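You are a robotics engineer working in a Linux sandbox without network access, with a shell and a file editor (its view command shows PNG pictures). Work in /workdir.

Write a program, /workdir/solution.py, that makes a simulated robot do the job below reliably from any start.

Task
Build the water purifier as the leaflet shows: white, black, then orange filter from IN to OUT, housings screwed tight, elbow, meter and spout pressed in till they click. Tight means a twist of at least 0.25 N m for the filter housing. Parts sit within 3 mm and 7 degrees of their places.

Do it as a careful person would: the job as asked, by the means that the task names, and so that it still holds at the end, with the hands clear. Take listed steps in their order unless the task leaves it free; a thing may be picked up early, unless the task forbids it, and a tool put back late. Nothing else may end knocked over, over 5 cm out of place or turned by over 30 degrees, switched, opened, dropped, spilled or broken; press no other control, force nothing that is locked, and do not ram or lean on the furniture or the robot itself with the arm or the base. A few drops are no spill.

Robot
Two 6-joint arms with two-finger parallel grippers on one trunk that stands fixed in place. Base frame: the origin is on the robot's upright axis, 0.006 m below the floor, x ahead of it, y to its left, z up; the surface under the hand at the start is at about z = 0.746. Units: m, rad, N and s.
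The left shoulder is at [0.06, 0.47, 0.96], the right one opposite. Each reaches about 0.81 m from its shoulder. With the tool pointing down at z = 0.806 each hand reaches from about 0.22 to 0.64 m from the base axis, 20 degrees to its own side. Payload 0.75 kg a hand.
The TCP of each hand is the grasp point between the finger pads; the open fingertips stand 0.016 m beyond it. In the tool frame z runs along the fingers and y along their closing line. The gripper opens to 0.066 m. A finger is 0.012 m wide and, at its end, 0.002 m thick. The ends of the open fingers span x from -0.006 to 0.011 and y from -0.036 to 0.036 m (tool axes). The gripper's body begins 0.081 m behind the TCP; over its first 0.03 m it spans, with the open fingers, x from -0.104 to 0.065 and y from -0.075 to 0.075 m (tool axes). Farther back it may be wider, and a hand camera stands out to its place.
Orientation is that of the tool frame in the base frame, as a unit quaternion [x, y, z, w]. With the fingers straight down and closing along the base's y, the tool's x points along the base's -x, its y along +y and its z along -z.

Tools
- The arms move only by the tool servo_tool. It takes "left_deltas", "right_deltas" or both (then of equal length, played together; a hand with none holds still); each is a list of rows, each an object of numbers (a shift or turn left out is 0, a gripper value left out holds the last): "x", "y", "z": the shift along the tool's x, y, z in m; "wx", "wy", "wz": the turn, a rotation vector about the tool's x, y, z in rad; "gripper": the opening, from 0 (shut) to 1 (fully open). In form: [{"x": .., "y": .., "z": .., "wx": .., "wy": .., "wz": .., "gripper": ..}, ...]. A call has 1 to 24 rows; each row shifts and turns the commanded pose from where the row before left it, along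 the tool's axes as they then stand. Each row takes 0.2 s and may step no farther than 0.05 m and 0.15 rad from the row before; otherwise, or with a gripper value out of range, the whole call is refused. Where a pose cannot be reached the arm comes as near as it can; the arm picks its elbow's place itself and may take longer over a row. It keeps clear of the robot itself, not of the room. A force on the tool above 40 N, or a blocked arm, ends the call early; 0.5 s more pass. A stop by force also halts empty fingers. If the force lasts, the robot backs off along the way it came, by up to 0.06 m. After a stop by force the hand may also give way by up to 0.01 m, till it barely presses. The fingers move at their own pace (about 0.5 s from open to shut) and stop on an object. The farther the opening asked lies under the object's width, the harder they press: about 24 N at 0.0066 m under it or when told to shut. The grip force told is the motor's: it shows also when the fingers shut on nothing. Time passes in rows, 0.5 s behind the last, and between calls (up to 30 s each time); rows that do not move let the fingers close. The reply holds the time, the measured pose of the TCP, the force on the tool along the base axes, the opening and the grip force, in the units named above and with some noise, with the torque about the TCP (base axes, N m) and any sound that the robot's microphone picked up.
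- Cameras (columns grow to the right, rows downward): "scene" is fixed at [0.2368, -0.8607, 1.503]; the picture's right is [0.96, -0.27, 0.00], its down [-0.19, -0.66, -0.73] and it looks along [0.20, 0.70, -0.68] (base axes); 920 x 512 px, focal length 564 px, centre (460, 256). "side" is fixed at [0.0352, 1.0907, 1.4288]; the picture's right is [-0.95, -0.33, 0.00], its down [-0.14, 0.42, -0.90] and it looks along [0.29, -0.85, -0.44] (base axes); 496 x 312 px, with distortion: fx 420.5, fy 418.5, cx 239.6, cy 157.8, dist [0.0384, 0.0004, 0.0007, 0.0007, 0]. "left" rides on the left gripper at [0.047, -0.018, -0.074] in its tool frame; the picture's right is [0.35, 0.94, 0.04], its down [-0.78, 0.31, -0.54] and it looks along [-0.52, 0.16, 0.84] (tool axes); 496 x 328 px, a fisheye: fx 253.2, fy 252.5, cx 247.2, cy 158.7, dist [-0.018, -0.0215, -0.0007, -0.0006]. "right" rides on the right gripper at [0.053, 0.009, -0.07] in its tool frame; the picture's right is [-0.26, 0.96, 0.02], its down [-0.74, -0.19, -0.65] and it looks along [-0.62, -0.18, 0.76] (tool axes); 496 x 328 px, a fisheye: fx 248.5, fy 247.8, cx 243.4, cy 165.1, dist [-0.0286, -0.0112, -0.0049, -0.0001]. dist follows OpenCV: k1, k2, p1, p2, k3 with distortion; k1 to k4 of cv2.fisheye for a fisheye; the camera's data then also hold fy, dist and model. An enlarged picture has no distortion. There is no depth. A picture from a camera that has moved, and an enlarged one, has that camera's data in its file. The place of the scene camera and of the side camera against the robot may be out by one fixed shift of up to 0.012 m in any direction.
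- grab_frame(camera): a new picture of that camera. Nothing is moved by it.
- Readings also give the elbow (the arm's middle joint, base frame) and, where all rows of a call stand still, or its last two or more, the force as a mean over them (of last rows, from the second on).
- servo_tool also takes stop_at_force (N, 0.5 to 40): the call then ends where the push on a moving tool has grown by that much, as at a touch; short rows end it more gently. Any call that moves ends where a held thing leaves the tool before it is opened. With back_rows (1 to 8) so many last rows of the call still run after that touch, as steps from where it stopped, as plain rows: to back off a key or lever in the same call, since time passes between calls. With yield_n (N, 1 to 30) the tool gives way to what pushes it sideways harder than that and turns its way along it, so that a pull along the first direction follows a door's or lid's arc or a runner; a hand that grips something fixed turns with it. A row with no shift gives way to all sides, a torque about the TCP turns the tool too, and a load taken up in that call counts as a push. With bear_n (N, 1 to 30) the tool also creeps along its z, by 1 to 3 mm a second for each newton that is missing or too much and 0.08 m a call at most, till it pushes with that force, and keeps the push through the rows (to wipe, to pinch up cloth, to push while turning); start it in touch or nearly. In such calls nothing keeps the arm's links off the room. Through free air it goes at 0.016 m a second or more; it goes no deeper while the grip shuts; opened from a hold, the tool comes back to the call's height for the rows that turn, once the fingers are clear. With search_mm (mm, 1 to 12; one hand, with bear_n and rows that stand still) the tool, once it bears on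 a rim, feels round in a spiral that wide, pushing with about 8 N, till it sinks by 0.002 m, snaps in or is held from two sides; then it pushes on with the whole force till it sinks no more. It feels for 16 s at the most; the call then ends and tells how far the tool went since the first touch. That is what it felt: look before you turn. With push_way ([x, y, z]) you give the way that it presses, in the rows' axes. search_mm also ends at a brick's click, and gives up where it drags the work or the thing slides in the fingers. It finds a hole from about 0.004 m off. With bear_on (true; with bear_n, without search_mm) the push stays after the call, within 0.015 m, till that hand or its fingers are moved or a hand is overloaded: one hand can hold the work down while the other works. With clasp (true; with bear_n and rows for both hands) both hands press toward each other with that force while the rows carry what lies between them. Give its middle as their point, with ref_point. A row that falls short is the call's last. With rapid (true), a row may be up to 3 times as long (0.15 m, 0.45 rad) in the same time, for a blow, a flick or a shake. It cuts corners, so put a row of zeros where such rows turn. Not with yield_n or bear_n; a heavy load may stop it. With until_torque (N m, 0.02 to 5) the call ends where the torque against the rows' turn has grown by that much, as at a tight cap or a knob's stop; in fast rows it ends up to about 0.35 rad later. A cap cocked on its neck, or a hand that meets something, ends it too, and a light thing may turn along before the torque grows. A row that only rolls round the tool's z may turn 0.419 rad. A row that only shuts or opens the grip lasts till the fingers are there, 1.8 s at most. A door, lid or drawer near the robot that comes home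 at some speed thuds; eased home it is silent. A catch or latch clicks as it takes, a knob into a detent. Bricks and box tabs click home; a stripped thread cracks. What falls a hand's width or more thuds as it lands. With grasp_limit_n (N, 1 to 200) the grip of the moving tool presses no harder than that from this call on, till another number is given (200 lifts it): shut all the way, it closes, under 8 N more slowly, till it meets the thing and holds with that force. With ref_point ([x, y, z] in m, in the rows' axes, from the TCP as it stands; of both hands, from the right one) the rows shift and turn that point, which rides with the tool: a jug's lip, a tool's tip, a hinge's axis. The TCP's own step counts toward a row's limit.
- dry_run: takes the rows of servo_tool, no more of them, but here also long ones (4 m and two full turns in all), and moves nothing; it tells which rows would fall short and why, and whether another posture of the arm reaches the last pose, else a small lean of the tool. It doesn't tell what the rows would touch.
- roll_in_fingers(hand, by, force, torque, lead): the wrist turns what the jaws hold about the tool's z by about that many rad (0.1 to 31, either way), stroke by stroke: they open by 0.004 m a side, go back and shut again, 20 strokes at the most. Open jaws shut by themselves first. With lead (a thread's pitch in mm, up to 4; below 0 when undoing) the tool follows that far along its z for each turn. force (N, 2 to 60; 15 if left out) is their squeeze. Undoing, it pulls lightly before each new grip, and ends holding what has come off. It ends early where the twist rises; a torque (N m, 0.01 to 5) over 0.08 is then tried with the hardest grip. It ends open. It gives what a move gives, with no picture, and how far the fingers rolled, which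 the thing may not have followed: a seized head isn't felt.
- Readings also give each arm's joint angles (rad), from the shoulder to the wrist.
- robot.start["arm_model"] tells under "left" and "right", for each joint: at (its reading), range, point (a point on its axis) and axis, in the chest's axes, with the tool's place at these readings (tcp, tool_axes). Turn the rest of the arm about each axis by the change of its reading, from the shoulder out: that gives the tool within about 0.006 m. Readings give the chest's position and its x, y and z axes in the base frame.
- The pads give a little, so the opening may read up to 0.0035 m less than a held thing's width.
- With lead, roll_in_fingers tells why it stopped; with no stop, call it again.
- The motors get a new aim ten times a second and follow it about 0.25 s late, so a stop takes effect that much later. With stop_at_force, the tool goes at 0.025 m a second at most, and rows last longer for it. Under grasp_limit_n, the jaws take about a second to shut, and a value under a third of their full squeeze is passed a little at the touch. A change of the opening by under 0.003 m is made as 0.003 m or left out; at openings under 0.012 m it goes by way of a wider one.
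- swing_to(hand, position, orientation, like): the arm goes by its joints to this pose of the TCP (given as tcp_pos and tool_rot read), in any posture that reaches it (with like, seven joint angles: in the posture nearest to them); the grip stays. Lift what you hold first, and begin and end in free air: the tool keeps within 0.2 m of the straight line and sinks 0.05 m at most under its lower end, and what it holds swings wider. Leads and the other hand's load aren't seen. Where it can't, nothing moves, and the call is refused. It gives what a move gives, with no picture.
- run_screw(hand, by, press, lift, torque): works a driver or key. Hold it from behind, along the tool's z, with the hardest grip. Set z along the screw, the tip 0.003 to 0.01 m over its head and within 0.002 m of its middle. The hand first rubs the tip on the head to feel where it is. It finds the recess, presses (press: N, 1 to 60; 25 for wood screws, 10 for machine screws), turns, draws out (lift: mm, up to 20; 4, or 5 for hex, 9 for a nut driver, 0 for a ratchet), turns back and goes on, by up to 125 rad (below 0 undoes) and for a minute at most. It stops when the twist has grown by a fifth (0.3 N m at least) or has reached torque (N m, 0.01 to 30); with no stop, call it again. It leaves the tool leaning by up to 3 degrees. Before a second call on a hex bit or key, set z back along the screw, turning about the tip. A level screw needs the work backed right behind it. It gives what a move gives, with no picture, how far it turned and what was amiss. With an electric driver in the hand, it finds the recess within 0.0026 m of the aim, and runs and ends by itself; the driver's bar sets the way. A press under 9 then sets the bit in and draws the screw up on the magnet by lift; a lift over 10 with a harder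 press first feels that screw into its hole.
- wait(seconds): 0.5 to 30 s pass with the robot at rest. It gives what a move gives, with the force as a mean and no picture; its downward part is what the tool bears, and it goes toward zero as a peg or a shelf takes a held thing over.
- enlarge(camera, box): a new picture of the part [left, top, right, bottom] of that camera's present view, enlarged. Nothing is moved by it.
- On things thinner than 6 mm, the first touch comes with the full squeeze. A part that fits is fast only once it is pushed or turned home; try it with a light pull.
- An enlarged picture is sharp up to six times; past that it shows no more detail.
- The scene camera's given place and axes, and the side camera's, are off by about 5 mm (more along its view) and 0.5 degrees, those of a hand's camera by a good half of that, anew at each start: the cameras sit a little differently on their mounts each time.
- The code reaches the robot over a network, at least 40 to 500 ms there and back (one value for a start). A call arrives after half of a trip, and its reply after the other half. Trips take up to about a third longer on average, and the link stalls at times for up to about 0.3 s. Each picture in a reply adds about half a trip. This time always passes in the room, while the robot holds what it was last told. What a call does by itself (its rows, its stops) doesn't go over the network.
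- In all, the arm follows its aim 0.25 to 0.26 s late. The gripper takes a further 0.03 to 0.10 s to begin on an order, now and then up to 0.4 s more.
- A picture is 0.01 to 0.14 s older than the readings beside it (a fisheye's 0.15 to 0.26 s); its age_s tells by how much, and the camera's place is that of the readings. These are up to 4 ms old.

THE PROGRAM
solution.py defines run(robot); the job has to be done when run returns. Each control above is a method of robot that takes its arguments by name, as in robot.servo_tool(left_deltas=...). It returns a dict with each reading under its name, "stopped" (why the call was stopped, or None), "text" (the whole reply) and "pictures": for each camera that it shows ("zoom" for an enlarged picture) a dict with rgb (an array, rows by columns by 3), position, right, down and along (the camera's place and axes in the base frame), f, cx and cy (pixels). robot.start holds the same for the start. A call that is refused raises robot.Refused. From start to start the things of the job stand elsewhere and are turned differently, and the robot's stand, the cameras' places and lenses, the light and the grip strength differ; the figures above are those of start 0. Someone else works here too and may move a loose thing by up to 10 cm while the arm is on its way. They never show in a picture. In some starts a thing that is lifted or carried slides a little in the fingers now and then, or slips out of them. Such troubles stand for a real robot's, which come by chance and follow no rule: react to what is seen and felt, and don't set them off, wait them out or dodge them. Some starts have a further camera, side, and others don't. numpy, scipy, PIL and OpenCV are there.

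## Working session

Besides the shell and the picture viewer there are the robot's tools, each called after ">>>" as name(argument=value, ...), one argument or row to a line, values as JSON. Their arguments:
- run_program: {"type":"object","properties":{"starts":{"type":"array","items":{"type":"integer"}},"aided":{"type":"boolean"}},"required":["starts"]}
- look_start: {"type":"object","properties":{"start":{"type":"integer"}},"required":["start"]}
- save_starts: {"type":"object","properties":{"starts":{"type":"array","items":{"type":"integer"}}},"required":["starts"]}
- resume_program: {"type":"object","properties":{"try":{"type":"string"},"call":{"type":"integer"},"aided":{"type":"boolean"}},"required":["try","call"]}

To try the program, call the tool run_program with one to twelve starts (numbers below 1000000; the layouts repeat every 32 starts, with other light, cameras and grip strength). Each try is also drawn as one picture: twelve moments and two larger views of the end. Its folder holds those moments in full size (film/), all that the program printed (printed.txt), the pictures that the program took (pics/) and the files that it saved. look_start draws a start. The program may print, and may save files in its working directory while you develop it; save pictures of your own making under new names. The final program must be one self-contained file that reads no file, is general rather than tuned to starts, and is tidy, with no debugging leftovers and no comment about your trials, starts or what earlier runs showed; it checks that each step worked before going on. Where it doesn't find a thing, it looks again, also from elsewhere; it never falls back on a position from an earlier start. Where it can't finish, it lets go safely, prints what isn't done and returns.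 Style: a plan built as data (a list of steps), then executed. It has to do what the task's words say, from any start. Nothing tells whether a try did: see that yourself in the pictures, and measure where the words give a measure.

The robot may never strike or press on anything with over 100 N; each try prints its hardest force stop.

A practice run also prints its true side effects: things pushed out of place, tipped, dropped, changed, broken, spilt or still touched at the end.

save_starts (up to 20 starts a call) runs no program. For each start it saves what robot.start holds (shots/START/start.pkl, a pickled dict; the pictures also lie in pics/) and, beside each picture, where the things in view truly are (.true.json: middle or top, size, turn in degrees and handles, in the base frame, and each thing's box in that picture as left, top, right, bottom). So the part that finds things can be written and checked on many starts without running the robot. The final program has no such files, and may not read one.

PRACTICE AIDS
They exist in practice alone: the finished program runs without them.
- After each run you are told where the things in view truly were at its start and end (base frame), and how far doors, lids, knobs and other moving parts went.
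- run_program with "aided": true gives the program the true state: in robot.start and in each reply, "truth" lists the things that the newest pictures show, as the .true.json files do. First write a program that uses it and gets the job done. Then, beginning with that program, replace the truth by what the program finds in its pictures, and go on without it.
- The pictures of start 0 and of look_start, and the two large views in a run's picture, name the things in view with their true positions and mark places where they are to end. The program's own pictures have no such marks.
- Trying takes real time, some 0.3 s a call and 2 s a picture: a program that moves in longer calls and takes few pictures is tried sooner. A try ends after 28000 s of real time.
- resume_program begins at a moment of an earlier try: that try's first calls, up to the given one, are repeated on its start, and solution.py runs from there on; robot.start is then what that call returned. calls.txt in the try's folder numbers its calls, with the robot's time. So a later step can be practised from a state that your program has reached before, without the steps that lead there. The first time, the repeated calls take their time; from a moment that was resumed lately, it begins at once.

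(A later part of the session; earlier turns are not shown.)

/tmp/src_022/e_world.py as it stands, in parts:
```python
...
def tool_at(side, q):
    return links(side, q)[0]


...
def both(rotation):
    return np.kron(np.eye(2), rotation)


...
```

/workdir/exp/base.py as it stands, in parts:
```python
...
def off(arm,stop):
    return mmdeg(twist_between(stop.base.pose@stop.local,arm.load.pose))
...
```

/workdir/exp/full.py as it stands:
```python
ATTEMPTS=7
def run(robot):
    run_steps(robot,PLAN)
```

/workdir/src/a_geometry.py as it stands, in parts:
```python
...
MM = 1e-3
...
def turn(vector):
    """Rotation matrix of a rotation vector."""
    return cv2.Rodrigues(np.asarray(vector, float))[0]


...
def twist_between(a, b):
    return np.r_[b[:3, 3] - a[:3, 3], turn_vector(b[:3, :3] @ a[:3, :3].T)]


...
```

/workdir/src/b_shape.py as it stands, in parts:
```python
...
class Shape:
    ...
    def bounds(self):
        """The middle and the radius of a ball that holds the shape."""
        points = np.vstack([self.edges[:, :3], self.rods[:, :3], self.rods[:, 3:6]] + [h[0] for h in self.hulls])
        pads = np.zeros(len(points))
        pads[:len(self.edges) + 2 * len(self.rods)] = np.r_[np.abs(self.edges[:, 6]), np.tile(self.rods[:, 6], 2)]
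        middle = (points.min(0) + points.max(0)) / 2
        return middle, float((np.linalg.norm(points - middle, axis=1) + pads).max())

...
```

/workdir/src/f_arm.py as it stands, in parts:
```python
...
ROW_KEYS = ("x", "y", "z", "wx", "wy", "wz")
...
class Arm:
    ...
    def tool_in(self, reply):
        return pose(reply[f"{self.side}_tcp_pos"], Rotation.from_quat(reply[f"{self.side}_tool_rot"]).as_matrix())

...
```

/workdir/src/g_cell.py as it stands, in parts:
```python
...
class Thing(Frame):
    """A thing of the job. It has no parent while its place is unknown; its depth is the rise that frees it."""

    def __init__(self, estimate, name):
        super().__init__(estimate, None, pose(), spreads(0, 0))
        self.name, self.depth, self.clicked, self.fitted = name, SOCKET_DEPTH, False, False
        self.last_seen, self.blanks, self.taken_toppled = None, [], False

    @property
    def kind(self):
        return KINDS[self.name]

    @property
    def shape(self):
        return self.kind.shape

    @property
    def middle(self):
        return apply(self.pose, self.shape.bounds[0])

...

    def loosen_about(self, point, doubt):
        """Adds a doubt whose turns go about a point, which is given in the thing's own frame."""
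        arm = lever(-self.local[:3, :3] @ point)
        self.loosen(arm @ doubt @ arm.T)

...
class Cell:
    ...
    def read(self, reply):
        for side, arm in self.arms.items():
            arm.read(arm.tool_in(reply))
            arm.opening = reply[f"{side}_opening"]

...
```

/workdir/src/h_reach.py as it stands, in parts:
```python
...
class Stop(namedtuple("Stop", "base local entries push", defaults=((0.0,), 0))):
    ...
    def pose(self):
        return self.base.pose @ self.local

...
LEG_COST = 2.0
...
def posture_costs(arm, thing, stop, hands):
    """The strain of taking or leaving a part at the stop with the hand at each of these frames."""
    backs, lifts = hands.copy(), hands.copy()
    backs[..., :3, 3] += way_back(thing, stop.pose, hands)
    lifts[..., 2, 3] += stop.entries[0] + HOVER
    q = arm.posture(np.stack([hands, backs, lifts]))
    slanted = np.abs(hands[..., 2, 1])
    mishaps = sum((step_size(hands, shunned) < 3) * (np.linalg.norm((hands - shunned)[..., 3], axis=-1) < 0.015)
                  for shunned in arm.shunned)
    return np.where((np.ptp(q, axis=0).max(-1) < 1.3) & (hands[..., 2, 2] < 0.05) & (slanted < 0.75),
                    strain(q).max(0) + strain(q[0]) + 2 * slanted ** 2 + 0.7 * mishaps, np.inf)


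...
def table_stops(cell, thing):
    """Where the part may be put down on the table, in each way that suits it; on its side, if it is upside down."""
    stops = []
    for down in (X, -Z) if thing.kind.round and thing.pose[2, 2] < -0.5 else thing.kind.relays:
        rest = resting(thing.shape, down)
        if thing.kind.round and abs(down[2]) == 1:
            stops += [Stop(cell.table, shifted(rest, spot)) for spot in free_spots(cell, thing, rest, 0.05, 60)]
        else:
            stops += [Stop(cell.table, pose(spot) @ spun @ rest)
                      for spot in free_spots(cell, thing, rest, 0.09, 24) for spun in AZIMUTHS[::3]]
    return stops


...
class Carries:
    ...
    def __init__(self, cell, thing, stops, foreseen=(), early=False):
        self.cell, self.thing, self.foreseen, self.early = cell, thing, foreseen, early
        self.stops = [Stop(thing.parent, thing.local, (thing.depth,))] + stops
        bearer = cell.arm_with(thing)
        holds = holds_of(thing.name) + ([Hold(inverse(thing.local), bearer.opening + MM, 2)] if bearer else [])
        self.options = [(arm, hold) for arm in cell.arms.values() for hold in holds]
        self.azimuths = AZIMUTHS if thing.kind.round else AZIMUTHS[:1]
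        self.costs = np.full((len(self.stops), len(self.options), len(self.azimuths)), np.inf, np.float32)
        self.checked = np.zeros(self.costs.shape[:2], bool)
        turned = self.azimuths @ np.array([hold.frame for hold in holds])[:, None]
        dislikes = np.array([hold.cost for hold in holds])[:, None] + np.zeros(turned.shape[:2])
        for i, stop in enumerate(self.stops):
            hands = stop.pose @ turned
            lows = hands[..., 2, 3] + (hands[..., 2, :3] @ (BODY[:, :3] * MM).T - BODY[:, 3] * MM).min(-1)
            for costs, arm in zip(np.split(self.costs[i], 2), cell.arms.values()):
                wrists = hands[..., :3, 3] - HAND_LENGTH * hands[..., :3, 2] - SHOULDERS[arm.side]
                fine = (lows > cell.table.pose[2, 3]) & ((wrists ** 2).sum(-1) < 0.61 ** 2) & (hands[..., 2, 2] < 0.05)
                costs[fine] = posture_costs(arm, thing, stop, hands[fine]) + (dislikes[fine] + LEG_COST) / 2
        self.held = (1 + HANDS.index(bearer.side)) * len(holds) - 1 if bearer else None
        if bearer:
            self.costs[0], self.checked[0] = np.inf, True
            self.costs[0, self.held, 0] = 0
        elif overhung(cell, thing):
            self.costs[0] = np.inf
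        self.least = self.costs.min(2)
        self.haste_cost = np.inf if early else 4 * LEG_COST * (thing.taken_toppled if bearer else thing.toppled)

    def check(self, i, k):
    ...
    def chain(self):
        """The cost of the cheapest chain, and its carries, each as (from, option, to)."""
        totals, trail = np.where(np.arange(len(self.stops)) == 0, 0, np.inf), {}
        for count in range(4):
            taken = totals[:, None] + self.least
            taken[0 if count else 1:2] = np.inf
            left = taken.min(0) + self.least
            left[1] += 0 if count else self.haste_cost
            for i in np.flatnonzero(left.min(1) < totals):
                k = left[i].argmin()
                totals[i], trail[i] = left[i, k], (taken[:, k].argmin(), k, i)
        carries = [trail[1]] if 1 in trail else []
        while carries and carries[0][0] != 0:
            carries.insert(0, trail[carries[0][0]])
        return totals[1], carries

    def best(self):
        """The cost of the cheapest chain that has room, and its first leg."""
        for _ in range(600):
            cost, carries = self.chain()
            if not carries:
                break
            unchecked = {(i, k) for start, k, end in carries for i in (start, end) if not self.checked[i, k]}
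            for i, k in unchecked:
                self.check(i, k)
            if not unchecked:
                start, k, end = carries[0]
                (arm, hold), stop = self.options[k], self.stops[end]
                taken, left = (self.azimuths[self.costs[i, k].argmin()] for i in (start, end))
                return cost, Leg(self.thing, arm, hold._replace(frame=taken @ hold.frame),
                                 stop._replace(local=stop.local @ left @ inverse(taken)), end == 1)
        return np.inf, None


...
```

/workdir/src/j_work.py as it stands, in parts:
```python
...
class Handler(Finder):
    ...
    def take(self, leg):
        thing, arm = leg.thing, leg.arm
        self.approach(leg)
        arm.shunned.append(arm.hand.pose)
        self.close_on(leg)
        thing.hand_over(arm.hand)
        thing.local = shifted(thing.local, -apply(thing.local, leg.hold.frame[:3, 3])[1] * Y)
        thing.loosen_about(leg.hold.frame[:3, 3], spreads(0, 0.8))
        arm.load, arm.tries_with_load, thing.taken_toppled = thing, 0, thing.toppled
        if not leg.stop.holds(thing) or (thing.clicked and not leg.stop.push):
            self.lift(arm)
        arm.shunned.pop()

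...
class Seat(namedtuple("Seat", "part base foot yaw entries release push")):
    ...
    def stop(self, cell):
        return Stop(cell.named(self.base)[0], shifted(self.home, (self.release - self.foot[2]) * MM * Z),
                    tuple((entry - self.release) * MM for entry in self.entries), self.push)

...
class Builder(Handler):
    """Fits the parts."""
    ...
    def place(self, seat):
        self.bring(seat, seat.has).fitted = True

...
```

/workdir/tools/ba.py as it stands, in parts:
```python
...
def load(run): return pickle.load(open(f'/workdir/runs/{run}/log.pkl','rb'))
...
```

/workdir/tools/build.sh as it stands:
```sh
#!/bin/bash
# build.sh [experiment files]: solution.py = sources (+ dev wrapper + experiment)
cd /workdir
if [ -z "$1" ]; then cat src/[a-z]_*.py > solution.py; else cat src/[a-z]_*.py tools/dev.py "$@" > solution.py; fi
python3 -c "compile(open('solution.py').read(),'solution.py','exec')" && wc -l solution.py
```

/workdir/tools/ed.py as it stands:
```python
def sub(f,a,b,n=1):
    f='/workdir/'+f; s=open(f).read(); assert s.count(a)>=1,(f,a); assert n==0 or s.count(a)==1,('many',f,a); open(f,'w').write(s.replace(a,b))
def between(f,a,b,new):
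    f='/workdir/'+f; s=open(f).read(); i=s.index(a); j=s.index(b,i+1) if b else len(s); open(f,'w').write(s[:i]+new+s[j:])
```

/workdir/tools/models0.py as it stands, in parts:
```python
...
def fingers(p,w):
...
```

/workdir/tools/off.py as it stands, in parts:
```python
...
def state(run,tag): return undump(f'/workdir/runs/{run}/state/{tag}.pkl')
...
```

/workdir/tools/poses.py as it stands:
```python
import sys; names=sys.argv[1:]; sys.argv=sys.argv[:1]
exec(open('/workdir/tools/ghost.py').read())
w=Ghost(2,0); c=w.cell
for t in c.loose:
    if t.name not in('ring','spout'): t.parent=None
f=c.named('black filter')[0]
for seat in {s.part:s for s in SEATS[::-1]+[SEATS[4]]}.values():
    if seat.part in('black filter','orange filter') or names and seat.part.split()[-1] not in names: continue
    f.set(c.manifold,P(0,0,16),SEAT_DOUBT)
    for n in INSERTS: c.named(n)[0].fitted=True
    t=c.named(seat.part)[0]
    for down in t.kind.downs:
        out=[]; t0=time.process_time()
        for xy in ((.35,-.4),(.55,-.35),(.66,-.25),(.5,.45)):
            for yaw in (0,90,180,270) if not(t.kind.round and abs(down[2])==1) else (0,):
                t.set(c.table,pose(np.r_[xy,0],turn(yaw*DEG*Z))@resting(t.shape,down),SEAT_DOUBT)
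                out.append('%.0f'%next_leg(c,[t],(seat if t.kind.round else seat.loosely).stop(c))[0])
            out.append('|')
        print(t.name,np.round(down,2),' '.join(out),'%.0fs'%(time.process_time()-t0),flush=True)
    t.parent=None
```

View /workdir/v/a.png

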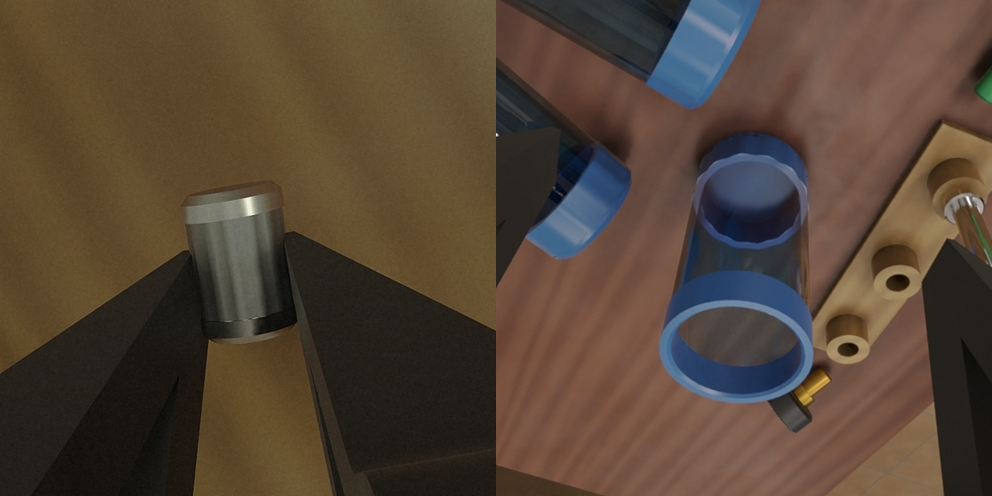

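```bash
cd /workdir && python3 - <<'EOF'
import pickle
D=pickle.load(open('runs/035_start7/moves.pkl','rb'))
print(type(D),len(D)); e=D[0]; print(type(e), list(e.keys()) if isinstance(e,dict) else [type(x) for x in e])
EOF
grep -n "moves\|MOVES" tools/dev.py | cut -c1-260; grep -l FAILMOVE runs/0{2[5-9],3[0-3]}_*/log.txt 2>/dev/null | xargs grep -H FAILMOVE | cut -c6-215
```

```text
<class 'list'> 857
<class 'dict'> ['call', 'side', 'q0', 'path', 'q', 'cmd', 'push', 'F', 'T', 'load']
83:    pickle.dump(DEV.data, open('moves.pkl', 'wb'))
032_start28/log.txt: 583  757.0   FAILMOVE left 1 [ 0.  -3.3 10.5  0.1 -1.2 -1.3] dq [ -6.6 -15.1  -1.2  18.6   3.6  12.4] q [-1.17, 0.65, 1.45, 0.84, 0.92, 1.48] F [-3.1, -0.5, 14.9]
032_start28/log.txt: 757 1090.6   FAILMOVE left 13 [16.1 -0.  18.1 -2.  -2.   1.1] dq [ 23.7 -30.2 -13.4  -9.6  10.6   9.6] q [-0.58, 0.58, 2.02, -1.44, 0.62, 2.3] F [-3.7, 9.0, 23.1]
032_start28/log.txt: 759 1093.7   FAILMOVE left 2 [18.4 -0.8 23.3 -2.2 -2.3  1.3] dq [ 24.9 -42.1 -15.   -1.8  10.7  -3.3] q [-0.59, 0.6, 2.03, -1.48, 0.6, 2.34] F [0.0, -0.1, 3.1]
032_start28/log.txt: 811 1212.1   FAILMOVE right 2 [10.8  1.9 22.1  2.3 -1.6 -0.3] dq [-14.2 -42.7   4.6   5.3  -8.7 -12.3] q [0.85, 1.02, 0.89, 0.17, 1.37, 1.57] F [7.1, 4.3, 25.5]
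033_start28/log.txt:  90  139.1   FAILMOVE right 2 [ 3.2  2.3 10.1  0.7 -0.7  0.2] dq [ -0.9 -18.5  -7.5  -0.8   9.3  -2.3] q [0.73, 0.71, 1.47, 0.24, 1.24, -2.52] F [0.7, 0.5, 4.1]
```

View /workdir/runs/035_start7/film/06_860s.png

```text
The path /workdir/runs/035_start7/film/06_860s.png does not exist. Please provide a valid path.
```

```bash
cd /workdir && python3 - <<'EOF'
exec(open('/workdir/tools/off.py').read())
D=pickle.load(open('/workdir/runs/035_start7/moves.pkl','rb'))
for e in D:
    if 338<=e['call']<=346:
        T=tool_at(e['side'],e['q']); print(e['call'],T[:3,3]/MM,e['cmd'][:3,3]/MM,T[:3,0].round(2)*10,np.array(e['F']),np.array(e['T'])*10)
w=state('035_start7','s9'); c=w.cell
print([(t.name,(t.middle/MM).round()) for t in c.known if t.middle[1]>-.05])
ims=[cv2.imread('/workdir/start0/pics/000_scene.png')[:, :600],cv2.resize(cv2.imread('/workdir/start0/pics/000_side.png'),(814,512))[:,300:]]
cv2.imwrite('/workdir/v/a.png',np.hstack(ims))
EOF
```

```text
338 [322.6  21.3 817.8] [323.9  14.6 839.9] [10.   0.2 -0.9] [  6.6 -10.8  -3.2] [0.4 1.7 0.3]
342 [323.9  18.4 849.9] [327.   10.3 874.9] [10.   0.1 -0.7] [ 0.4 -0.9 -4.9] [-2.1 -1.9  0.1]
343 [324.   18.2 895.7] [325.4  13.1 921.8] [10.   0.1 -0.7] [ 0.7 -1.2 -6.9] [-1.9 -1.8 -0.5]
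346 [ 183.7  686.6 1109.6] [ 180.   681.3 1119.5] [-4.8 -8.7 -0.5] [3.6 5.5 4.5] [ 2.1 -2.1 -0.1]
[('holder', array([330., 237., 755.])), ('housing', array([425., 230., 805.])), ('housing', array([548., 249., 773.])), ('housing', array([529., 156., 773.])), ('meter', array([321., 359., 757.])), ('elbow', array([347., 108., 753.])), ('restrictor', array([386., 386., 749.])), ('spout', array([311., 174., 804.]))]
```

View /workdir/v/a.png

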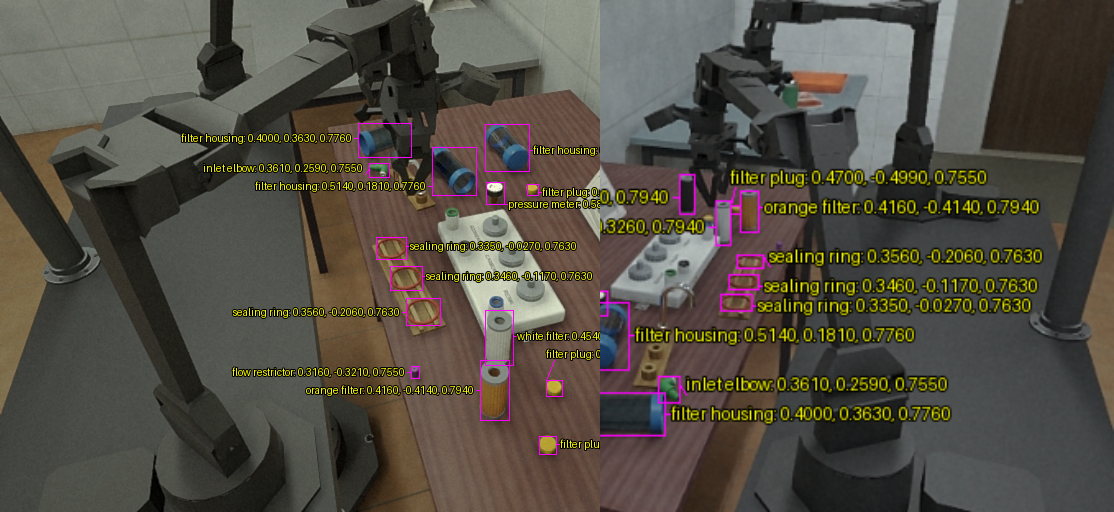

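```bash
cd /workdir && cat > exp/probe.py <<'EOF'
def run(robot):
    w=Builder(robot); arm=w.cell.arms['left']; T0=arm.tool_in(robot.start)
    def rows(Ts):
        out=[]; cur=T0
        for T in Ts:
            tw=both(cur[:3,:3].T)@twist_between(cur,T); out.append(dict(zip(ROW_KEYS,tw.round(5).tolist()))); cur=T
        return out
    def ok(Ts):
        r=robot.dry_run(left_deltas=rows(Ts)); return r['text']
    down=turn(np.pi*Y)
    print(ok([pose((.32,.02,.95),turn(-1.57*Z)@down),pose((.32,.02,.95),turn(-3.13*Z)@down),pose((.32,.02,.78),turn(-3.13*Z)@down)])[:400])
    print(ok([pose((.32,.02,.95),turn(1.57*Z)@down),pose((.32,.02,.95),turn(3.13*Z)@down),pose((.32,.02,.78),turn(3.13*Z)@down)])[:400])
    for x in (.12,.16,.18,.2,.22,.24,.26):
        print(x,ok([pose((x,.15,1.05),down),pose((x,.15,.80),down)])[:200])
EOF
tools/build.sh exp/probe.py
```

```text
2848 solution.py
```

>>> run_program(
  starts=[7],
)

```text
start 7: the program ran to its end; ended at 1 s after 9 calls; force stops 0; side effects: none; picture: runs/036_start7/film.png
truly, at the start (base frame, m): sealing ring middle [0.329, -0.007, 0.76], turned -72.0 degrees; white filter middle [0.516, -0.571, 0.791], turned 61.0 degrees; filter plug middle [0.536, -0.264, 0.752], turned -168.0 degrees; sealing ring middle [0.327, -0.096, 0.76], turned -92.0 degrees; black filter middle [0.44, -0.246, 0.791], turned -58.0 degrees; filter plug middle [0.313, -0.328, 0.752], turned 52.0 degrees; sealing ring middle [0.326, -0.187, 0.76], turned 89.0 degrees; orange filter middle [0.601, -0.117, 0.791], turned -127.0 degrees; filter plug middle [0.462, -0.321, 0.752], turned -112.0 degrees; inlet strainer middle [0.287, -0.266, 0.752], turned 10.0 degrees; flow restrictor middle [0.372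, 0.428, 0.752], turned 30.0 degrees; filter housing middle [0.534, 0.157, 0.773], turned -5.0 degrees; filter housing middle [0.553, 0.25, 0.773], turned -20.0 degrees; filter housing middle [0.438, 0.32, 0.773], turned 59.0 degrees; inlet elbow middle [0.351, 0.109, 0.753], turned -3.0 degrees; pressure meter middle [0.304, 0.371, 0.764], turned 23.0 degrees
truly, at the end (base frame, m): sealing ring middle [0.329, -0.007, 0.76], turned -72.0 degrees; white filter middle [0.516, -0.571, 0.791], turned 61.0 degrees; filter plug middle [0.536, -0.264, 0.752], turned -168.0 degrees; sealing ring middle [0.327, -0.096, 0.76], turned -92.0 degrees; black filter middle [0.44, -0.246, 0.791], turned -58.0 degrees; filter plug middle [0.313, -0.328, 0.752], turned 52.0 degrees; sealing ring middle [0.326, -0.187, 0.76], turned 89.0 degrees; orange filter middle [0.601, -0.117, 0.791], turned -127.0 degrees; filter plug middle [0.462, -0.321, 0.752], turned -112.0 degrees; inlet strainer middle [0.287, -0.266, 0.752], turned 10.0 degrees; flow restrictor middle [0.372, 0.428, 0.752], turned 30.0 degrees; filter housing middle [0.534, 0.157, 0.773], turned -5.0 degrees; filter housing middle [0.553, 0.25, 0.773], turned -20.0 degrees; filter housing middle [0.438, 0.32, 0.773], turned 59.0 degrees; inlet elbow middle [0.351, 0.109, 0.753], turned -3.0 degrees; pressure meter middle [0.304, 0.371, 0.764], turned 23.0 degrees
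every row is in reach
left hand would fall short: row 2, 3 (row 2: joint 6 at its end (1 is at the shoulder); short by 0.001 m and 1.117 rad; another posture of the arm reaches the last pose)
0.12 left hand would fall short: row 2 (row 2: the arm would meet the robot's body; short by 0.05 m and 0.0 rad; no clear posture reaches the last pose from here)
0.16 left hand would fall short: row 2 (row 2: the arm would meet the robot's body; short by 0.051 m and 0.0 rad; no clear posture reaches the last pose from here)
0.18 left hand would fall short: row 2 (row 2: the arm would meet the robot's body; short by 0.049 m and 0.0 rad; no clear posture reaches the last pose from here)
0.2 every row is in reach
0.22 every row is in reach
0.24 every row is in reach
0.26 every row is in reach
```

```bash
cd /workdir && cat > /tmp/e3.py <<'EOF'
exec(open('/workdir/tools/ed.py').read())
sub('src/g_cell.py', '''        self.last_seen, self.blanks, self.taken_toppled = None, [], False
''', '''        self.last_seen, self.taken_from, self.blanks = None, None, []
''')
between('src/g_cell.py', '''    @property
    def toppled''', '''    def loosen_about''', '''    def toppled_at(self, place):
        """Whether it is a small round part that is off its foot there; its lean is then hard to see in the fingers."""
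        return self.kind.round and self.shape.bounds[1] < 0.035 and place[2, 2] < 0.8

''')
sub('src/j_work.py', 'thing.taken_toppled = thing, 0, thing.toppled', 'thing.taken_from = thing, 0, thing.pose')
sub('src/h_reach.py', '''        self.haste_cost = np.inf if early else 4 * LEG_COST * (thing.taken_toppled if bearer else thing.toppled)
''', '''        places = [thing.taken_from if bearer else thing.pose] + [stop.pose for stop in stops]
        self.last_leg_costs = np.array([4 * LEG_COST * thing.toppled_at(place) for place in places])
        self.last_leg_costs[0] += np.inf if early else 0
''')
sub('src/h_reach.py', '''            left = taken.min(0) + self.least
            left[1] += 0 if count else self.haste_cost
''', '''            left, taken_last = taken.min(0) + self.least, taken + self.last_leg_costs[:, None]
            left[1:2] = taken_last.min(0) + self.least[1:2]
''')
sub('src/h_reach.py', '''(taken[:, k].argmin(), k, i)''', '''((taken_last if i == 1 else taken)[:, k].argmin(), k, i)''')
sub('src/h_reach.py', '''    """Where the part may be put down on the table, in each way that suits it; on its side, if it is upside down."""
    stops = []
    for down in (X, -Z) if thing.kind.round and thing.pose[2, 2] < -0.5 else thing.kind.relays:
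''', '''    """Where the part may be put down on the table, in each way that suits it; an upset one also on its side."""
    stops, upset = [], thing.toppled_at(thing.pose) or (thing.kind.round and thing.pose[2, 2] < -0.5)
    for down in (X, -Z) if upset else thing.kind.relays:
''')
sub('src/h_reach.py', '+ 0.7 * mishaps, np.inf)', '+ 0.7 * mishaps ** 2, np.inf)')
EOF
python3 /tmp/e3.py; (timeout 550 python3 tools/poses.py plug strainer 2>&1 | tail -14 | cut -c1-200) & (timeout 550 python3 tools/ghost.py 8 14 0.3 2>&1 | tail -16 | cut -c1-200); wait
```

```text
strainer [-0. -0. -1.] 2 | 2 | 2 | 2 | 2s
strainer [1. 0. 0.] 5 5 inf 5 | 7 6 6 5 | 9 12 6 9 | 7 7 inf 7 | 119s
plug [-0. -0. -1.] 2 | 2 | 2 | 3 | 2s
plug [0. 0. 1.] 9 | 9 | 9 | 9 | 23s
plug [ 1.   0.  -0.6] 4 4 5 4 | 5 4 5 4 | 7 6 5 5 | 5 4 5 4 | 35s
plug [1. 0. 0.] 5 5 7 5 | 6 5 5 5 | 7 8 5 6 | 6 5 7 5 | 50s
8 ok 23 [115, 155, 85] 73s  
9 ok 23 [55, 21, 75] 60s  
10 ok 23 [75, 21, 105] 54s  
11 ok 20 [85, 95, 115] 60s  
12 ok 24 [105, 155, 75] 64s {'SOMEONE moved plug': 1} 
13 ok 24 [55, 95, 21] 52s {'SOMEONE moved plug': 1} 
```

```bash
cd /workdir && sed -i 's/for _ in range(600):/for _ in range(2000):/' src/h_reach.py && timeout 550 python3 tools/poses.py strainer 2>&1 | tail -3 | cut -c1-200; tools/build.sh exp/full.py; cat tools/ends.sh
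```

```text
strainer [-0. -0. -1.] 2 | 2 | 2 | 2 | 2s
strainer [1. 0. 0.] 5 5 8 5 | 7 6 6 5 | 9 12 6 9 | 7 7 9 7 | 127s
2838 solution.py
#!/bin/bash
# final SEEN per step + last torque of each housing
for d in runs/$1_start*; do echo -n "${d#*_start}: "; awk '/STEP/{if(s)printf "%s | ",s; if(t)printf "T%s | ",t; s="";t=""} /SEEN (plug|elbow|spout|meter|housing) True/{gsub(/[][]/," "); if($4=="elbow"||$4=="spout") s=substr($4,1,2)" "$8" y"$11; else s=substr($4,1,1)$8} /TURN/{gsub(/[][]/," ");t=$NF} END{print ""}' $d/log.txt; done
```

>>> run_program(
  starts=[95,92,100,101,102,104,106,107],
)

```text
start 95: the program ran to its end; ended at 2022 s after 1132 calls; force stops 0; side effects: none; picture: runs/037_start95/film.png
truly, at the start (base frame, m): sealing ring middle [0.329, 0.085, 0.754], turned -81.0 degrees; white filter middle [0.245, -0.275, 0.785], turned 161.0 degrees; filter plug middle [0.573, -0.178, 0.746], turned 115.0 degrees; sealing ring middle [0.313, -0.004, 0.754], turned 75.0 degrees; black filter middle [0.424, -0.319, 0.785], turned -152.0 degrees; filter plug middle [0.655, -0.434, 0.746], turned -65.0 degrees; sealing ring middle [0.297, -0.092, 0.754], turned 79.0 degrees; orange filter middle [0.396, -0.232, 0.785], turned 158.0 degrees; filter plug middle [0.583, 0.047, 0.746], turned -57.0 degrees; inlet strainer middle [0.469, -0.33, 0.747], turned 22.0 degrees; flow restrictor middle [0.265, -0.174, 0.747], turned -62.0 degrees; filter housing middle [0.53, 0.156, 0.767], turned 148.0 degrees; filter housing middle [0.469, 0.279, 0.767], turned 5.0 degrees; filter housing middle [0.491, 0.389, 0.767], turned 5.0 degrees; inlet elbow middle [0.378, 0.421, 0.747], turned 172.0 degrees; pressure meter middle [0.634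, 0.213, 0.759], turned -170.0 degrees
truly, at the end (base frame, m): sealing ring middle [0.498, 0.052, 0.77], turned -138.0 degrees; white filter middle [0.499, 0.051, 0.831], turned 99.0 degrees; filter plug middle [0.499, 0.05, 0.879], turned 71.0 degrees; sealing ring middle [0.48, -0.128, 0.77], turned 64.0 degrees; black filter middle [0.489, -0.038, 0.833], turned 101.0 degrees; filter plug middle [0.489, -0.038, 0.881], turned 29.0 degrees; sealing ring middle [0.49, -0.037, 0.77], turned -70.0 degrees; orange filter middle [0.48, -0.127, 0.831], turned -86.0 degrees; filter plug middle [0.48, -0.126, 0.879], turned -34.0 degrees; inlet strainer middle [0.425, 0.095, 0.777], turned 63.0 degrees; flow restrictor middle [0.399, -0.153, 0.777], turned 124.0 degrees; filter housing middle [0.489, -0.038, 0.834], turned -7.0 degrees; filter housing middle [0.499, 0.052, 0.834], turned 82.0 degrees; filter housing middle [0.48, -0.127, 0.834], turned 175.0 degrees; inlet elbow middle [0.426, 0.102, 0.814], turned -96.0 degrees; pressure meter middle [0.416, 0.015, 0.791], turned -124.0 degrees
DONE 416:housing needs another hold|448:plug was hemmed in
calls 1132 pics 288 sim 2020s cpu 114s mem 281MB

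start 92: the program ran to its end; ended at 1786 s after 1187 calls; force stops 0; side effects: none; picture: runs/037_start92/film.png
truly, at the start (base frame, m): sealing ring middle [0.354, -0.079, 0.748], turned -108.0 degrees; white filter middle [0.65, -0.209, 0.779], turned 87.0 degrees; filter plug middle [0.513, -0.417, 0.74], turned -66.0 degrees; sealing ring middle [0.357, -0.169, 0.748], turned 92.0 degrees; black filter middle [0.545, -0.452, 0.779], turned 108.0 degrees; filter plug middle [0.43, -0.388, 0.74], turned -58.0 degrees; sealing ring middle [0.359, -0.259, 0.748], turned 94.0 degrees; orange filter middle [0.394, -0.514, 0.779], turned -123.0 degrees; filter plug middle [0.639, -0.373, 0.74], turned -87.0 degrees; inlet strainer middle [0.328, -0.009, 0.741], turned 24.0 degrees; flow restrictor middle [0.535, -0.636, 0.741], turned 134.0 degrees; filter housing middle [0.649, 0.048, 0.762], turned -31.0 degrees; filter housing middle [0.342, 0.157, 0.762], turned -135.0 degrees; filter housing middle [0.436, 0.325, 0.762], turned 159.0 degrees; inlet elbow middle [0.595, 0.257, 0.742], turned 18.0 degrees; pressure meter middle [0.517, -0.016, 0.759], turned -46.0 degrees
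truly, at the end (base frame, m): sealing ring middle [0.546, -0.086, 0.764], turned -118.0 degrees; white filter middle [0.546, -0.086, 0.826], turned 82.0 degrees; filter plug middle [0.546, -0.086, 0.875], turned 52.0 degrees; sealing ring middle [0.544, -0.176, 0.764], turned -120.0 degrees; black filter middle [0.544, -0.177, 0.826], turned -117.0 degrees; filter plug middle [0.544, -0.178, 0.875], turned 129.0 degrees; sealing ring middle [0.542, -0.267, 0.764], turned -55.0 degrees; orange filter middle [0.542, -0.266, 0.826], turned -26.0 degrees; filter plug middle [0.543, -0.266, 0.875], turned -19.0 degrees; inlet strainer middle [0.469, -0.049, 0.771], turned -10.0 degrees; flow restrictor middle [0.463, -0.3, 0.771], turned -106.0 degrees; filter housing middle [0.542, -0.267, 0.828], turned -21.0 degrees; filter housing middle [0.544, -0.177, 0.828], turned -51.0 degrees; filter housing middle [0.546, -0.087, 0.828], turned 110.0 degrees; inlet elbow middle [0.469, -0.043, 0.809], turned -91.0 degrees; pressure meter middle [0.467, -0.13, 0.785], turned -86.0 degrees
DONE 
calls 1187 pics 317 sim 1786s cpu 127s mem 302MB

start 100: the program ran to its end; ended at 5431 s after 3443 calls; force stops 7, the hardest at 46 N; side effects: none; picture: runs/037_start100/film.png
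truly, at the start (base frame, m): sealing ring middle [0.3, -0.055, 0.753], turned 102.0 degrees; white filter middle [0.503, -0.623, 0.784], turned -110.0 degrees; filter plug middle [0.498, -0.489, 0.745], turned 161.0 degrees; sealing ring middle [0.314, -0.149, 0.753], turned -103.0 degrees; black filter middle [0.42, -0.418, 0.784], turned -172.0 degrees; filter plug middle [0.245, -0.23, 0.745], turned 74.0 degrees; sealing ring middle [0.329, -0.234, 0.753], turned 95.0 degrees; orange filter middle [0.537, -0.334, 0.784], turned -136.0 degrees; filter plug middle [0.347, -0.323, 0.745], turned -168.0 degrees; inlet strainer middle [0.249, 0.06, 0.746], turned -166.0 degrees; flow restrictor middle [0.324, -0.511, 0.746], turned 4.0 degrees; filter housing middle [0.568, 0.115, 0.766], turned 127.0 degrees; filter housing middle [0.363, 0.386, 0.766], turned -84.0 degrees; filter housing middle [0.43, 0.106, 0.766], turned 130.0 degrees; inlet elbow middle [0.322, 0.251, 0.747], turned 156.0 degrees; pressure meter middle [0.258, 0.293, 0.758], turned 50.0 degrees
truly, at the end (base frame, m): sealing ring middle [0.486, -0.037, 0.769], turned -72.0 degrees; white filter middle [0.488, -0.037, 0.831], turned 145.0 degrees; filter plug middle [0.496, -0.127, 0.879], turned -14.0 degrees; sealing ring middle [0.494, -0.128, 0.769], turned 141.0 degrees; black filter middle [0.495, -0.127, 0.831], turned 13.0 degrees; filter plug middle [0.502, -0.216, 0.879], turned 93.0 degrees; sealing ring middle [0.502, -0.217, 0.769], turned -159.0 degrees; orange filter middle [0.502, -0.216, 0.83], turned -11.0 degrees; filter plug middle [0.488, -0.037, 0.879], turned 26.0 degrees; inlet strainer middle [0.406, -0.009, 0.776], turned 78.0 degrees; flow restrictor middle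 [0.427, -0.258, 0.776], turned -129.0 degrees; filter housing middle [0.502, -0.216, 0.833], turned -62.0 degrees; filter housing middle [0.494, -0.127, 0.833], turned 148.0 degrees; filter housing middle [0.487, -0.037, 0.833], turned -129.0 degrees; inlet elbow middle [0.405, -0.002, 0.813], turned -85.0 degrees; pressure meter middle [0.413, -0.089, 0.79], turned 146.0 degrees
FAILED 26 click the spout into OUT 418:plug slipped out of fingers|555:plug needs another hold|561:plug needs another hold|750:plug did not get home|916:plug needs another hold|991:housing needs another hold|1094:housing is not where it was|1843:spout did not get home|2110:spout did not get home|2374:spout did not get home|2640:spout did not get home|2909:spout did not get home|3173:spout did not get home|3440:spout did not get home
calls 3443 pics 732 sim 5430s cpu 447s mem 276MB

start 101: the program ran to its end; ended at 1644 s after 1137 calls; force stops 0; side effects: none; picture: runs/037_start101/film.png
truly, at the start (base frame, m): sealing ring middle [0.288, 0.019, 0.76], turned -77.0 degrees; white filter middle [0.36, -0.308, 0.791], turned -105.0 degrees; filter plug middle [0.59, -0.312, 0.752], turned 13.0 degrees; sealing ring middle [0.31, -0.068, 0.76], turned -79.0 degrees; black filter middle [0.327, -0.412, 0.791], turned -60.0 degrees; filter plug middle [0.617, -0.452, 0.752], turned -28.0 degrees; sealing ring middle [0.332, -0.155, 0.76], turned 104.0 degrees; orange filter middle [0.509, -0.328, 0.791], turned -87.0 degrees; filter plug middle [0.612, -0.104, 0.752], turned -151.0 degrees; inlet strainer middle [0.597, -0.173, 0.753], turned -79.0 degrees; flow restrictor middle [0.527, 0.133, 0.753], turned 151.0 degrees; filter housing middle [0.595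, 0.045, 0.773], turned -57.0 degrees; filter housing middle [0.404, 0.373, 0.773], turned 14.0 degrees; filter housing middle [0.711, 0.251, 0.773], turned -70.0 degrees; inlet elbow middle [0.329, 0.101, 0.753], turned -76.0 degrees; pressure meter middle [0.542, 0.215, 0.765], turned -55.0 degrees
truly, at the end (base frame, m): sealing ring middle [0.489, -0.182, 0.776], turned 164.0 degrees; white filter middle [0.486, -0.002, 0.837], turned 146.0 degrees; filter plug middle [0.485, -0.003, 0.885], turned 113.0 degrees; sealing ring middle [0.488, -0.092, 0.776], turned 30.0 degrees; black filter middle [0.488, -0.092, 0.838], turned 129.0 degrees; filter plug middle [0.487, -0.091, 0.886], turned 93.0 degrees; sealing ring middle [0.487, -0.003, 0.776], turned -72.0 degrees; orange filter middle [0.488, -0.182, 0.837], turned 64.0 degrees; filter plug middle [0.489, -0.182, 0.885], turned -80.0 degrees; inlet strainer middle [0.408, 0.032, 0.783], turned -153.0 degrees; flow restrictor middle [0.411, -0.218, 0.783], turned 69.0 degrees; filter housing middle [0.487, -0.092, 0.84], turned 152.0 degrees; filter housing middle [0.486, -0.002, 0.84], turned -178.0 degrees; filter housing middle [0.488, -0.182, 0.84], turned -121.0 degrees; inlet elbow middle [0.408, 0.039, 0.82], turned -89.0 degrees; pressure meter middle [0.409, -0.048, 0.797], turned 5.0 degrees
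DONE 699:housing needs another hold|705:housing needs another hold
calls 1137 pics 284 sim 1644s cpu 116s mem 292MB

start 102: the program ran to its end; ended at 1792 s after 1185 calls; force stops 0; side effects: none; picture: runs/037_start102/film.png
truly, at the start (base frame, m): sealing ring middle [0.381, -0.022, 0.754], turned 105.0 degrees; white filter middle [0.618, -0.27, 0.785], turned 71.0 degrees; filter plug middle [0.405, -0.273, 0.746], turned -68.0 degrees; sealing ring middle [0.406, -0.114, 0.754], turned -76.0 degrees; black filter middle [0.453, -0.445, 0.785], turned -121.0 degrees; filter plug middle [0.526, -0.415, 0.746], turned -168.0 degrees; sealing ring middle [0.43, -0.201, 0.754], turned 105.0 degrees; orange filter middle [0.713, -0.117, 0.785], turned -107.0 degrees; filter plug middle [0.428, -0.35, 0.746], turned -54.0 degrees; inlet strainer middle [0.366, 0.348, 0.747], turned 93.0 degrees; flow restrictor middle [0.704, -0.559, 0.747], turned -149.0 degrees; filter housing middle [0.659, 0.136, 0.767], turned -65.0 degrees; filter housing middle [0.529, 0.211, 0.767], turned 101.0 degrees; filter housing middle [0.482, 0.408, 0.767], turned 66.0 degrees; inlet elbow middle [0.485, 0.114, 0.747], turned 137.0 degrees; pressure meter middle [0.718, 0.329, 0.759], turned 27.0 degrees
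truly, at the end (base frame, m): sealing ring middle [0.575, 0.013, 0.77], turned 120.0 degrees; white filter middle [0.575, 0.013, 0.831], turned 77.0 degrees; filter plug middle [0.594, -0.166, 0.879], turned 49.0 degrees; sealing ring middle [0.585, -0.077, 0.77], turned -81.0 degrees; black filter middle [0.585, -0.076, 0.831], turned 35.0 degrees; filter plug middle [0.585, -0.076, 0.879], turned -43.0 degrees; sealing ring middle [0.595, -0.165, 0.77], turned -87.0 degrees; orange filter middle [0.595, -0.166, 0.831], turned -61.0 degrees; filter plug middle [0.575, 0.013, 0.879], turned 23.0 degrees; inlet strainer middle [0.493, 0.04, 0.777], turned 168.0 degrees; filter housing middle [0.575, 0.013, 0.834], turned 176.0 degrees; filter housing middle [0.595, -0.166, 0.834], turned 32.0 degrees; filter housing middle [0.585, -0.076, 0.834], turned 116.0 degrees; inlet elbow middle [0.492, 0.047, 0.814], turned -84.0 degrees; pressure meter middle [0.502, -0.04, 0.791], turned -7.0 degrees; outlet spout middle [0.498, -0.212, 0.846], turned -83.0 degrees
DONE 427:housing slid in fingers
calls 1185 pics 279 sim 1792s cpu 80s mem 286MB

start 104: the program ran to its end; ended at 1656 s after 1064 calls; force stops 0; side effects: none; picture: runs/037_start104/film.png
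truly, at the start (base frame, m): sealing ring middle [0.328, -0.089, 0.76], turned -91.0 degrees; white filter middle [0.386, -0.556, 0.791], turned -137.0 degrees; filter plug middle [0.554, -0.185, 0.752], turned -3.0 degrees; sealing ring middle [0.321, -0.178, 0.76], turned -95.0 degrees; black filter middle [0.32, -0.452, 0.791], turned -173.0 degrees; filter plug middle [0.344, 0.048, 0.752], turned -35.0 degrees; sealing ring middle [0.312, -0.27, 0.76], turned 90.0 degrees; orange filter middle [0.597, -0.056, 0.791], turned 62.0 degrees; filter plug middle [0.556, -0.239, 0.752], turned 9.0 degrees; inlet strainer middle [0.621, -0.553, 0.752], turned -70.0 degrees; flow restrictor middle [0.548, -0.309, 0.752], turned -139.0 degrees; filter housing middle [0.581, 0.054, 0.773], turned 91.0 degrees; filter housing middle [0.457, 0.209, 0.773], turned 6.0 degrees; filter housing middle [0.624, 0.201, 0.773], turned 39.0 degrees; inlet elbow middle [0.317, 0.272, 0.753], turned 176.0 degrees; pressure meter middle [0.608, 0.315, 0.764], turned 110.0 degrees
truly, at the end (base frame, m): sealing ring middle [0.488, -0.112, 0.776], turned 64.0 degrees; white filter middle [0.493, -0.021, 0.837], turned 61.0 degrees; filter plug middle [0.483, -0.201, 0.885], turned 14.0 degrees; sealing ring middle [0.493, -0.022, 0.776], turned 93.0 degrees; black filter middle [0.488, -0.111, 0.837], turned -57.0 degrees; filter plug middle [0.488, -0.111, 0.886], turned -70.0 degrees; sealing ring middle [0.483, -0.201, 0.776], turned -133.0 degrees; orange filter middle [0.483, -0.201, 0.837], turned 69.0 degrees; filter plug middle [0.493, -0.022, 0.885], turned 3.0 degrees; inlet strainer middle [0.418, 0.018, 0.782], turned -1.0 degrees; flow restrictor middle [0.403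, -0.232, 0.782], turned 27.0 degrees; filter housing middle [0.483, -0.201, 0.84], turned -60.0 degrees; filter housing middle [0.488, -0.111, 0.84], turned 158.0 degrees; filter housing middle [0.493, -0.021, 0.84], turned 84.0 degrees; inlet elbow middle [0.418, 0.025, 0.82], turned -93.0 degrees; pressure meter middle [0.413, -0.062, 0.796], turned 136.0 degrees
DONE 659:housing is not where it was|772:something held right arm up
calls 1064 pics 281 sim 1656s cpu 118s mem 279MB

start 106: the program ran to its end; ended at 994 s after 722 calls; force stops 3, the hardest at 60 N; side effects: housing is still touched; housing is still touched; picture: runs/037_start106/film.png
truly, at the start (base frame, m): sealing ring middle [0.347, -0.067, 0.76], turned 91.0 degrees; white filter middle [0.674, -0.396, 0.791], turned -35.0 degrees; filter plug middle [0.667, -0.152, 0.752], turned -140.0 degrees; sealing ring middle [0.35, -0.158, 0.76], turned 95.0 degrees; black filter middle [0.627, -0.539, 0.791], turned 4.0 degrees; filter plug middle [0.361, 0.0, 0.752], turned 173.0 degrees; sealing ring middle [0.351, -0.247, 0.76], turned -91.0 degrees; orange filter middle [0.511, -0.414, 0.791], turned -31.0 degrees; filter plug middle [0.643, -0.078, 0.752], turned 74.0 degrees; inlet strainer middle [0.401, -0.446, 0.752], turned 94.0 degrees; flow restrictor middle [0.621, -0.334, 0.752], turned 102.0 degrees; filter housing middle [0.463, 0.325, 0.773], turned -77.0 degrees; filter housing middle [0.514, 0.161, 0.773], turned -12.0 degrees; filter housing middle [0.709, 0.277, 0.773], turned 7.0 degrees; inlet elbow middle [0.611, 0.374, 0.753], turned -126.0 degrees; pressure meter middle [0.305, 0.293, 0.764], turned -56.0 degrees
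truly, at the end (base frame, m): sealing ring middle [0.547, -0.013, 0.776], turned 103.0 degrees; white filter middle [0.548, -0.013, 0.837], turned 55.0 degrees; filter plug middle [0.553, -0.193, 0.885], turned -98.0 degrees; sealing ring middle [0.551, -0.103, 0.776], turned 72.0 degrees; black filter middle [0.55, -0.103, 0.837], turned 137.0 degrees; filter plug middle [0.548, -0.012, 0.885], turned -97.0 degrees; sealing ring middle [0.554, -0.192, 0.776], turned 2.0 degrees; orange filter middle [0.553, -0.193, 0.837], turned -68.0 degrees; filter plug middle [0.55, -0.103, 0.886], turned -22.0 degrees; inlet strainer middle [0.401, -0.446, 0.752], turned 94.0 degrees; flow restrictor middle [0.621, -0.334, 0.752], turned 102.0 degrees; filter housing middle [0.55, -0.103, 0.84], turned 77.0 degrees; filter housing middle [0.514, 0.161, 0.773], turned -12.0 degrees; filter housing middle [0.547, -0.013, 0.844], turned 83.0 degrees; inlet elbow middle [0.611, 0.374, 0.753], turned -126.0 degrees; pressure meter middle [0.305, 0.293, 0.764], turned -56.0 degrees
FAILED 18 screw a housing tight over the white filter 352:plug slid in fingers|465:housing is not where it was|665:something held right arm up|708:something held right arm up|714:right hand is caught|715:no free way for arm|716:no free way for arm|717:no free way for arm|720:something held right arm up|720:no free way for arm|720:no free way for arm|720:no free way for arm|720:no free way for arm|720:no free way for arm|720:no free way for arm|720:no free way for arm
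calls 722 pics 199 sim 990s cpu 81s mem 289MB

start 107: the program ran to its end; ended at 1707 s after 1083 calls; force stops 0; side effects: none; picture: runs/037_start107/film.png
truly, at the start (base frame, m): sealing ring middle [0.286, -0.14, 0.763], turned 84.0 degrees; white filter middle [0.569, -0.164, 0.794], turned -24.0 degrees; filter plug middle [0.606, -0.211, 0.755], turned 159.0 degrees; sealing ring middle [0.284, -0.23, 0.763], turned -72.0 degrees; black filter middle [0.588, -0.332, 0.794], turned -48.0 degrees; filter plug middle [0.467, -0.467, 0.755], turned -87.0 degrees; sealing ring middle [0.282, -0.32, 0.763], turned 93.0 degrees; orange filter middle [0.271, -0.505, 0.794], turned -152.0 degrees; filter plug middle [0.324, -0.389, 0.755], turned 140.0 degrees; inlet strainer middle [0.395, -0.531, 0.756], turned -25.0 degrees; flow restrictor middle [0.353, -0.348, 0.756], turned 71.0 degrees; filter housing middle [0.473, 0.064, 0.777], turned 44.0 degrees; filter housing middle [0.328, 0.325, 0.777], turned 87.0 degrees; filter housing middle [0.644, 0.063, 0.777], turned -30.0 degrees; inlet elbow middle [0.434, 0.184, 0.757], turned 118.0 degrees; pressure meter middle [0.652, 0.266, 0.768], turned -106.0 degrees
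truly, at the end (base frame, m): sealing ring middle [0.495, -0.093, 0.779], turned -138.0 degrees; white filter middle [0.495, -0.092, 0.841], turned 74.0 degrees; filter plug middle [0.488, -0.272, 0.889], turned 97.0 degrees; sealing ring middle [0.491, -0.182, 0.779], turned 27.0 degrees; black filter middle [0.491, -0.182, 0.841], turned -119.0 degrees; filter plug middle [0.491, -0.182, 0.889], turned -118.0 degrees; sealing ring middle [0.488, -0.272, 0.779], turned -169.0 degrees; orange filter middle [0.488, -0.272, 0.841], turned -64.0 degrees; filter plug middle [0.495, -0.092, 0.889], turned -31.0 degrees; flow restrictor middle [0.409, -0.304, 0.786], turned -136.0 degrees; filter housing middle [0.491, -0.182, 0.843], turned 179.0 degrees; filter housing middle [0.495, -0.092, 0.843], turned 100.0 degrees; filter housing middle [0.488, -0.272, 0.843], turned -45.0 degrees; inlet elbow middle [0.418, -0.047, 0.824], turned -92.0 degrees; pressure meter middle [0.415, -0.134, 0.8], turned -118.0 degrees; outlet spout middle [0.385, -0.303, 0.856], turned -92.0 degrees
DONE 
calls 1083 pics 290 sim 1707s cpu 103s mem 278MB
```

```bash
cd /workdir && ls runs/037_start95; tools/ends.sh 037
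```

```text
calls.txt
film
film.png
fit
log.txt
moves.pkl
pics
printed.txt
snap
solution.py
state
100: p103.1 | p102.9 | p102.9 | h5. | T0.97 | h5.2 | T0.52 | h5. | T0.82 | el 20.9 y89.8 | m2.9 | 
101: p102.7 | p103. | p102.8 | h4.9 | T0.7 | h5. | T0.73 | h4.9 | T0.71 | el 21.1 y90.7 | m2.8 | sp 20.6 y-174.9 | 
102: p103.4 | p102.8 | p102.7 | h4.9 | T0.73 | h5.1 | T1.08 | h5.2 | T0.51 | el 21.1 y90.1 | m2.8 | sp 20.7 y-179.6 | 
104: p102.8 | p103.5 | p102.6 | h5. | T0.81 | h5.1 | T0.66 | h5. | T0.75 | el 21.1 y90.1 | m2.9 | sp 20.8 y-179.4 | 
106: p-29.8 | p103.1 | p103.3 | p103. | h5.1 | T0.95 | 
107: p102.6 | p102.5 | p102.6 | h5.1 | T1.02 | h4.9 | T0.64 | h4.8 | T0.72 | el 21.1 y90.4 | m2.8 | sp 21. y179.7 | 
92: p103.9 | p104. | p104.7 | h5. | T0.88 | h5. | T0.61 | h5. | T0.8 | el 20.8 y90.7 | m2.7 | sp 21. y177.6 | 
95: p103.1 | p103.9 | p102.6 | h5. | T1.15 | h4.8 | T0.58 | h4.8 | T0.66 | el 21.1 y90. | m2.7 | sp 21.2 y-179.9 | 
```

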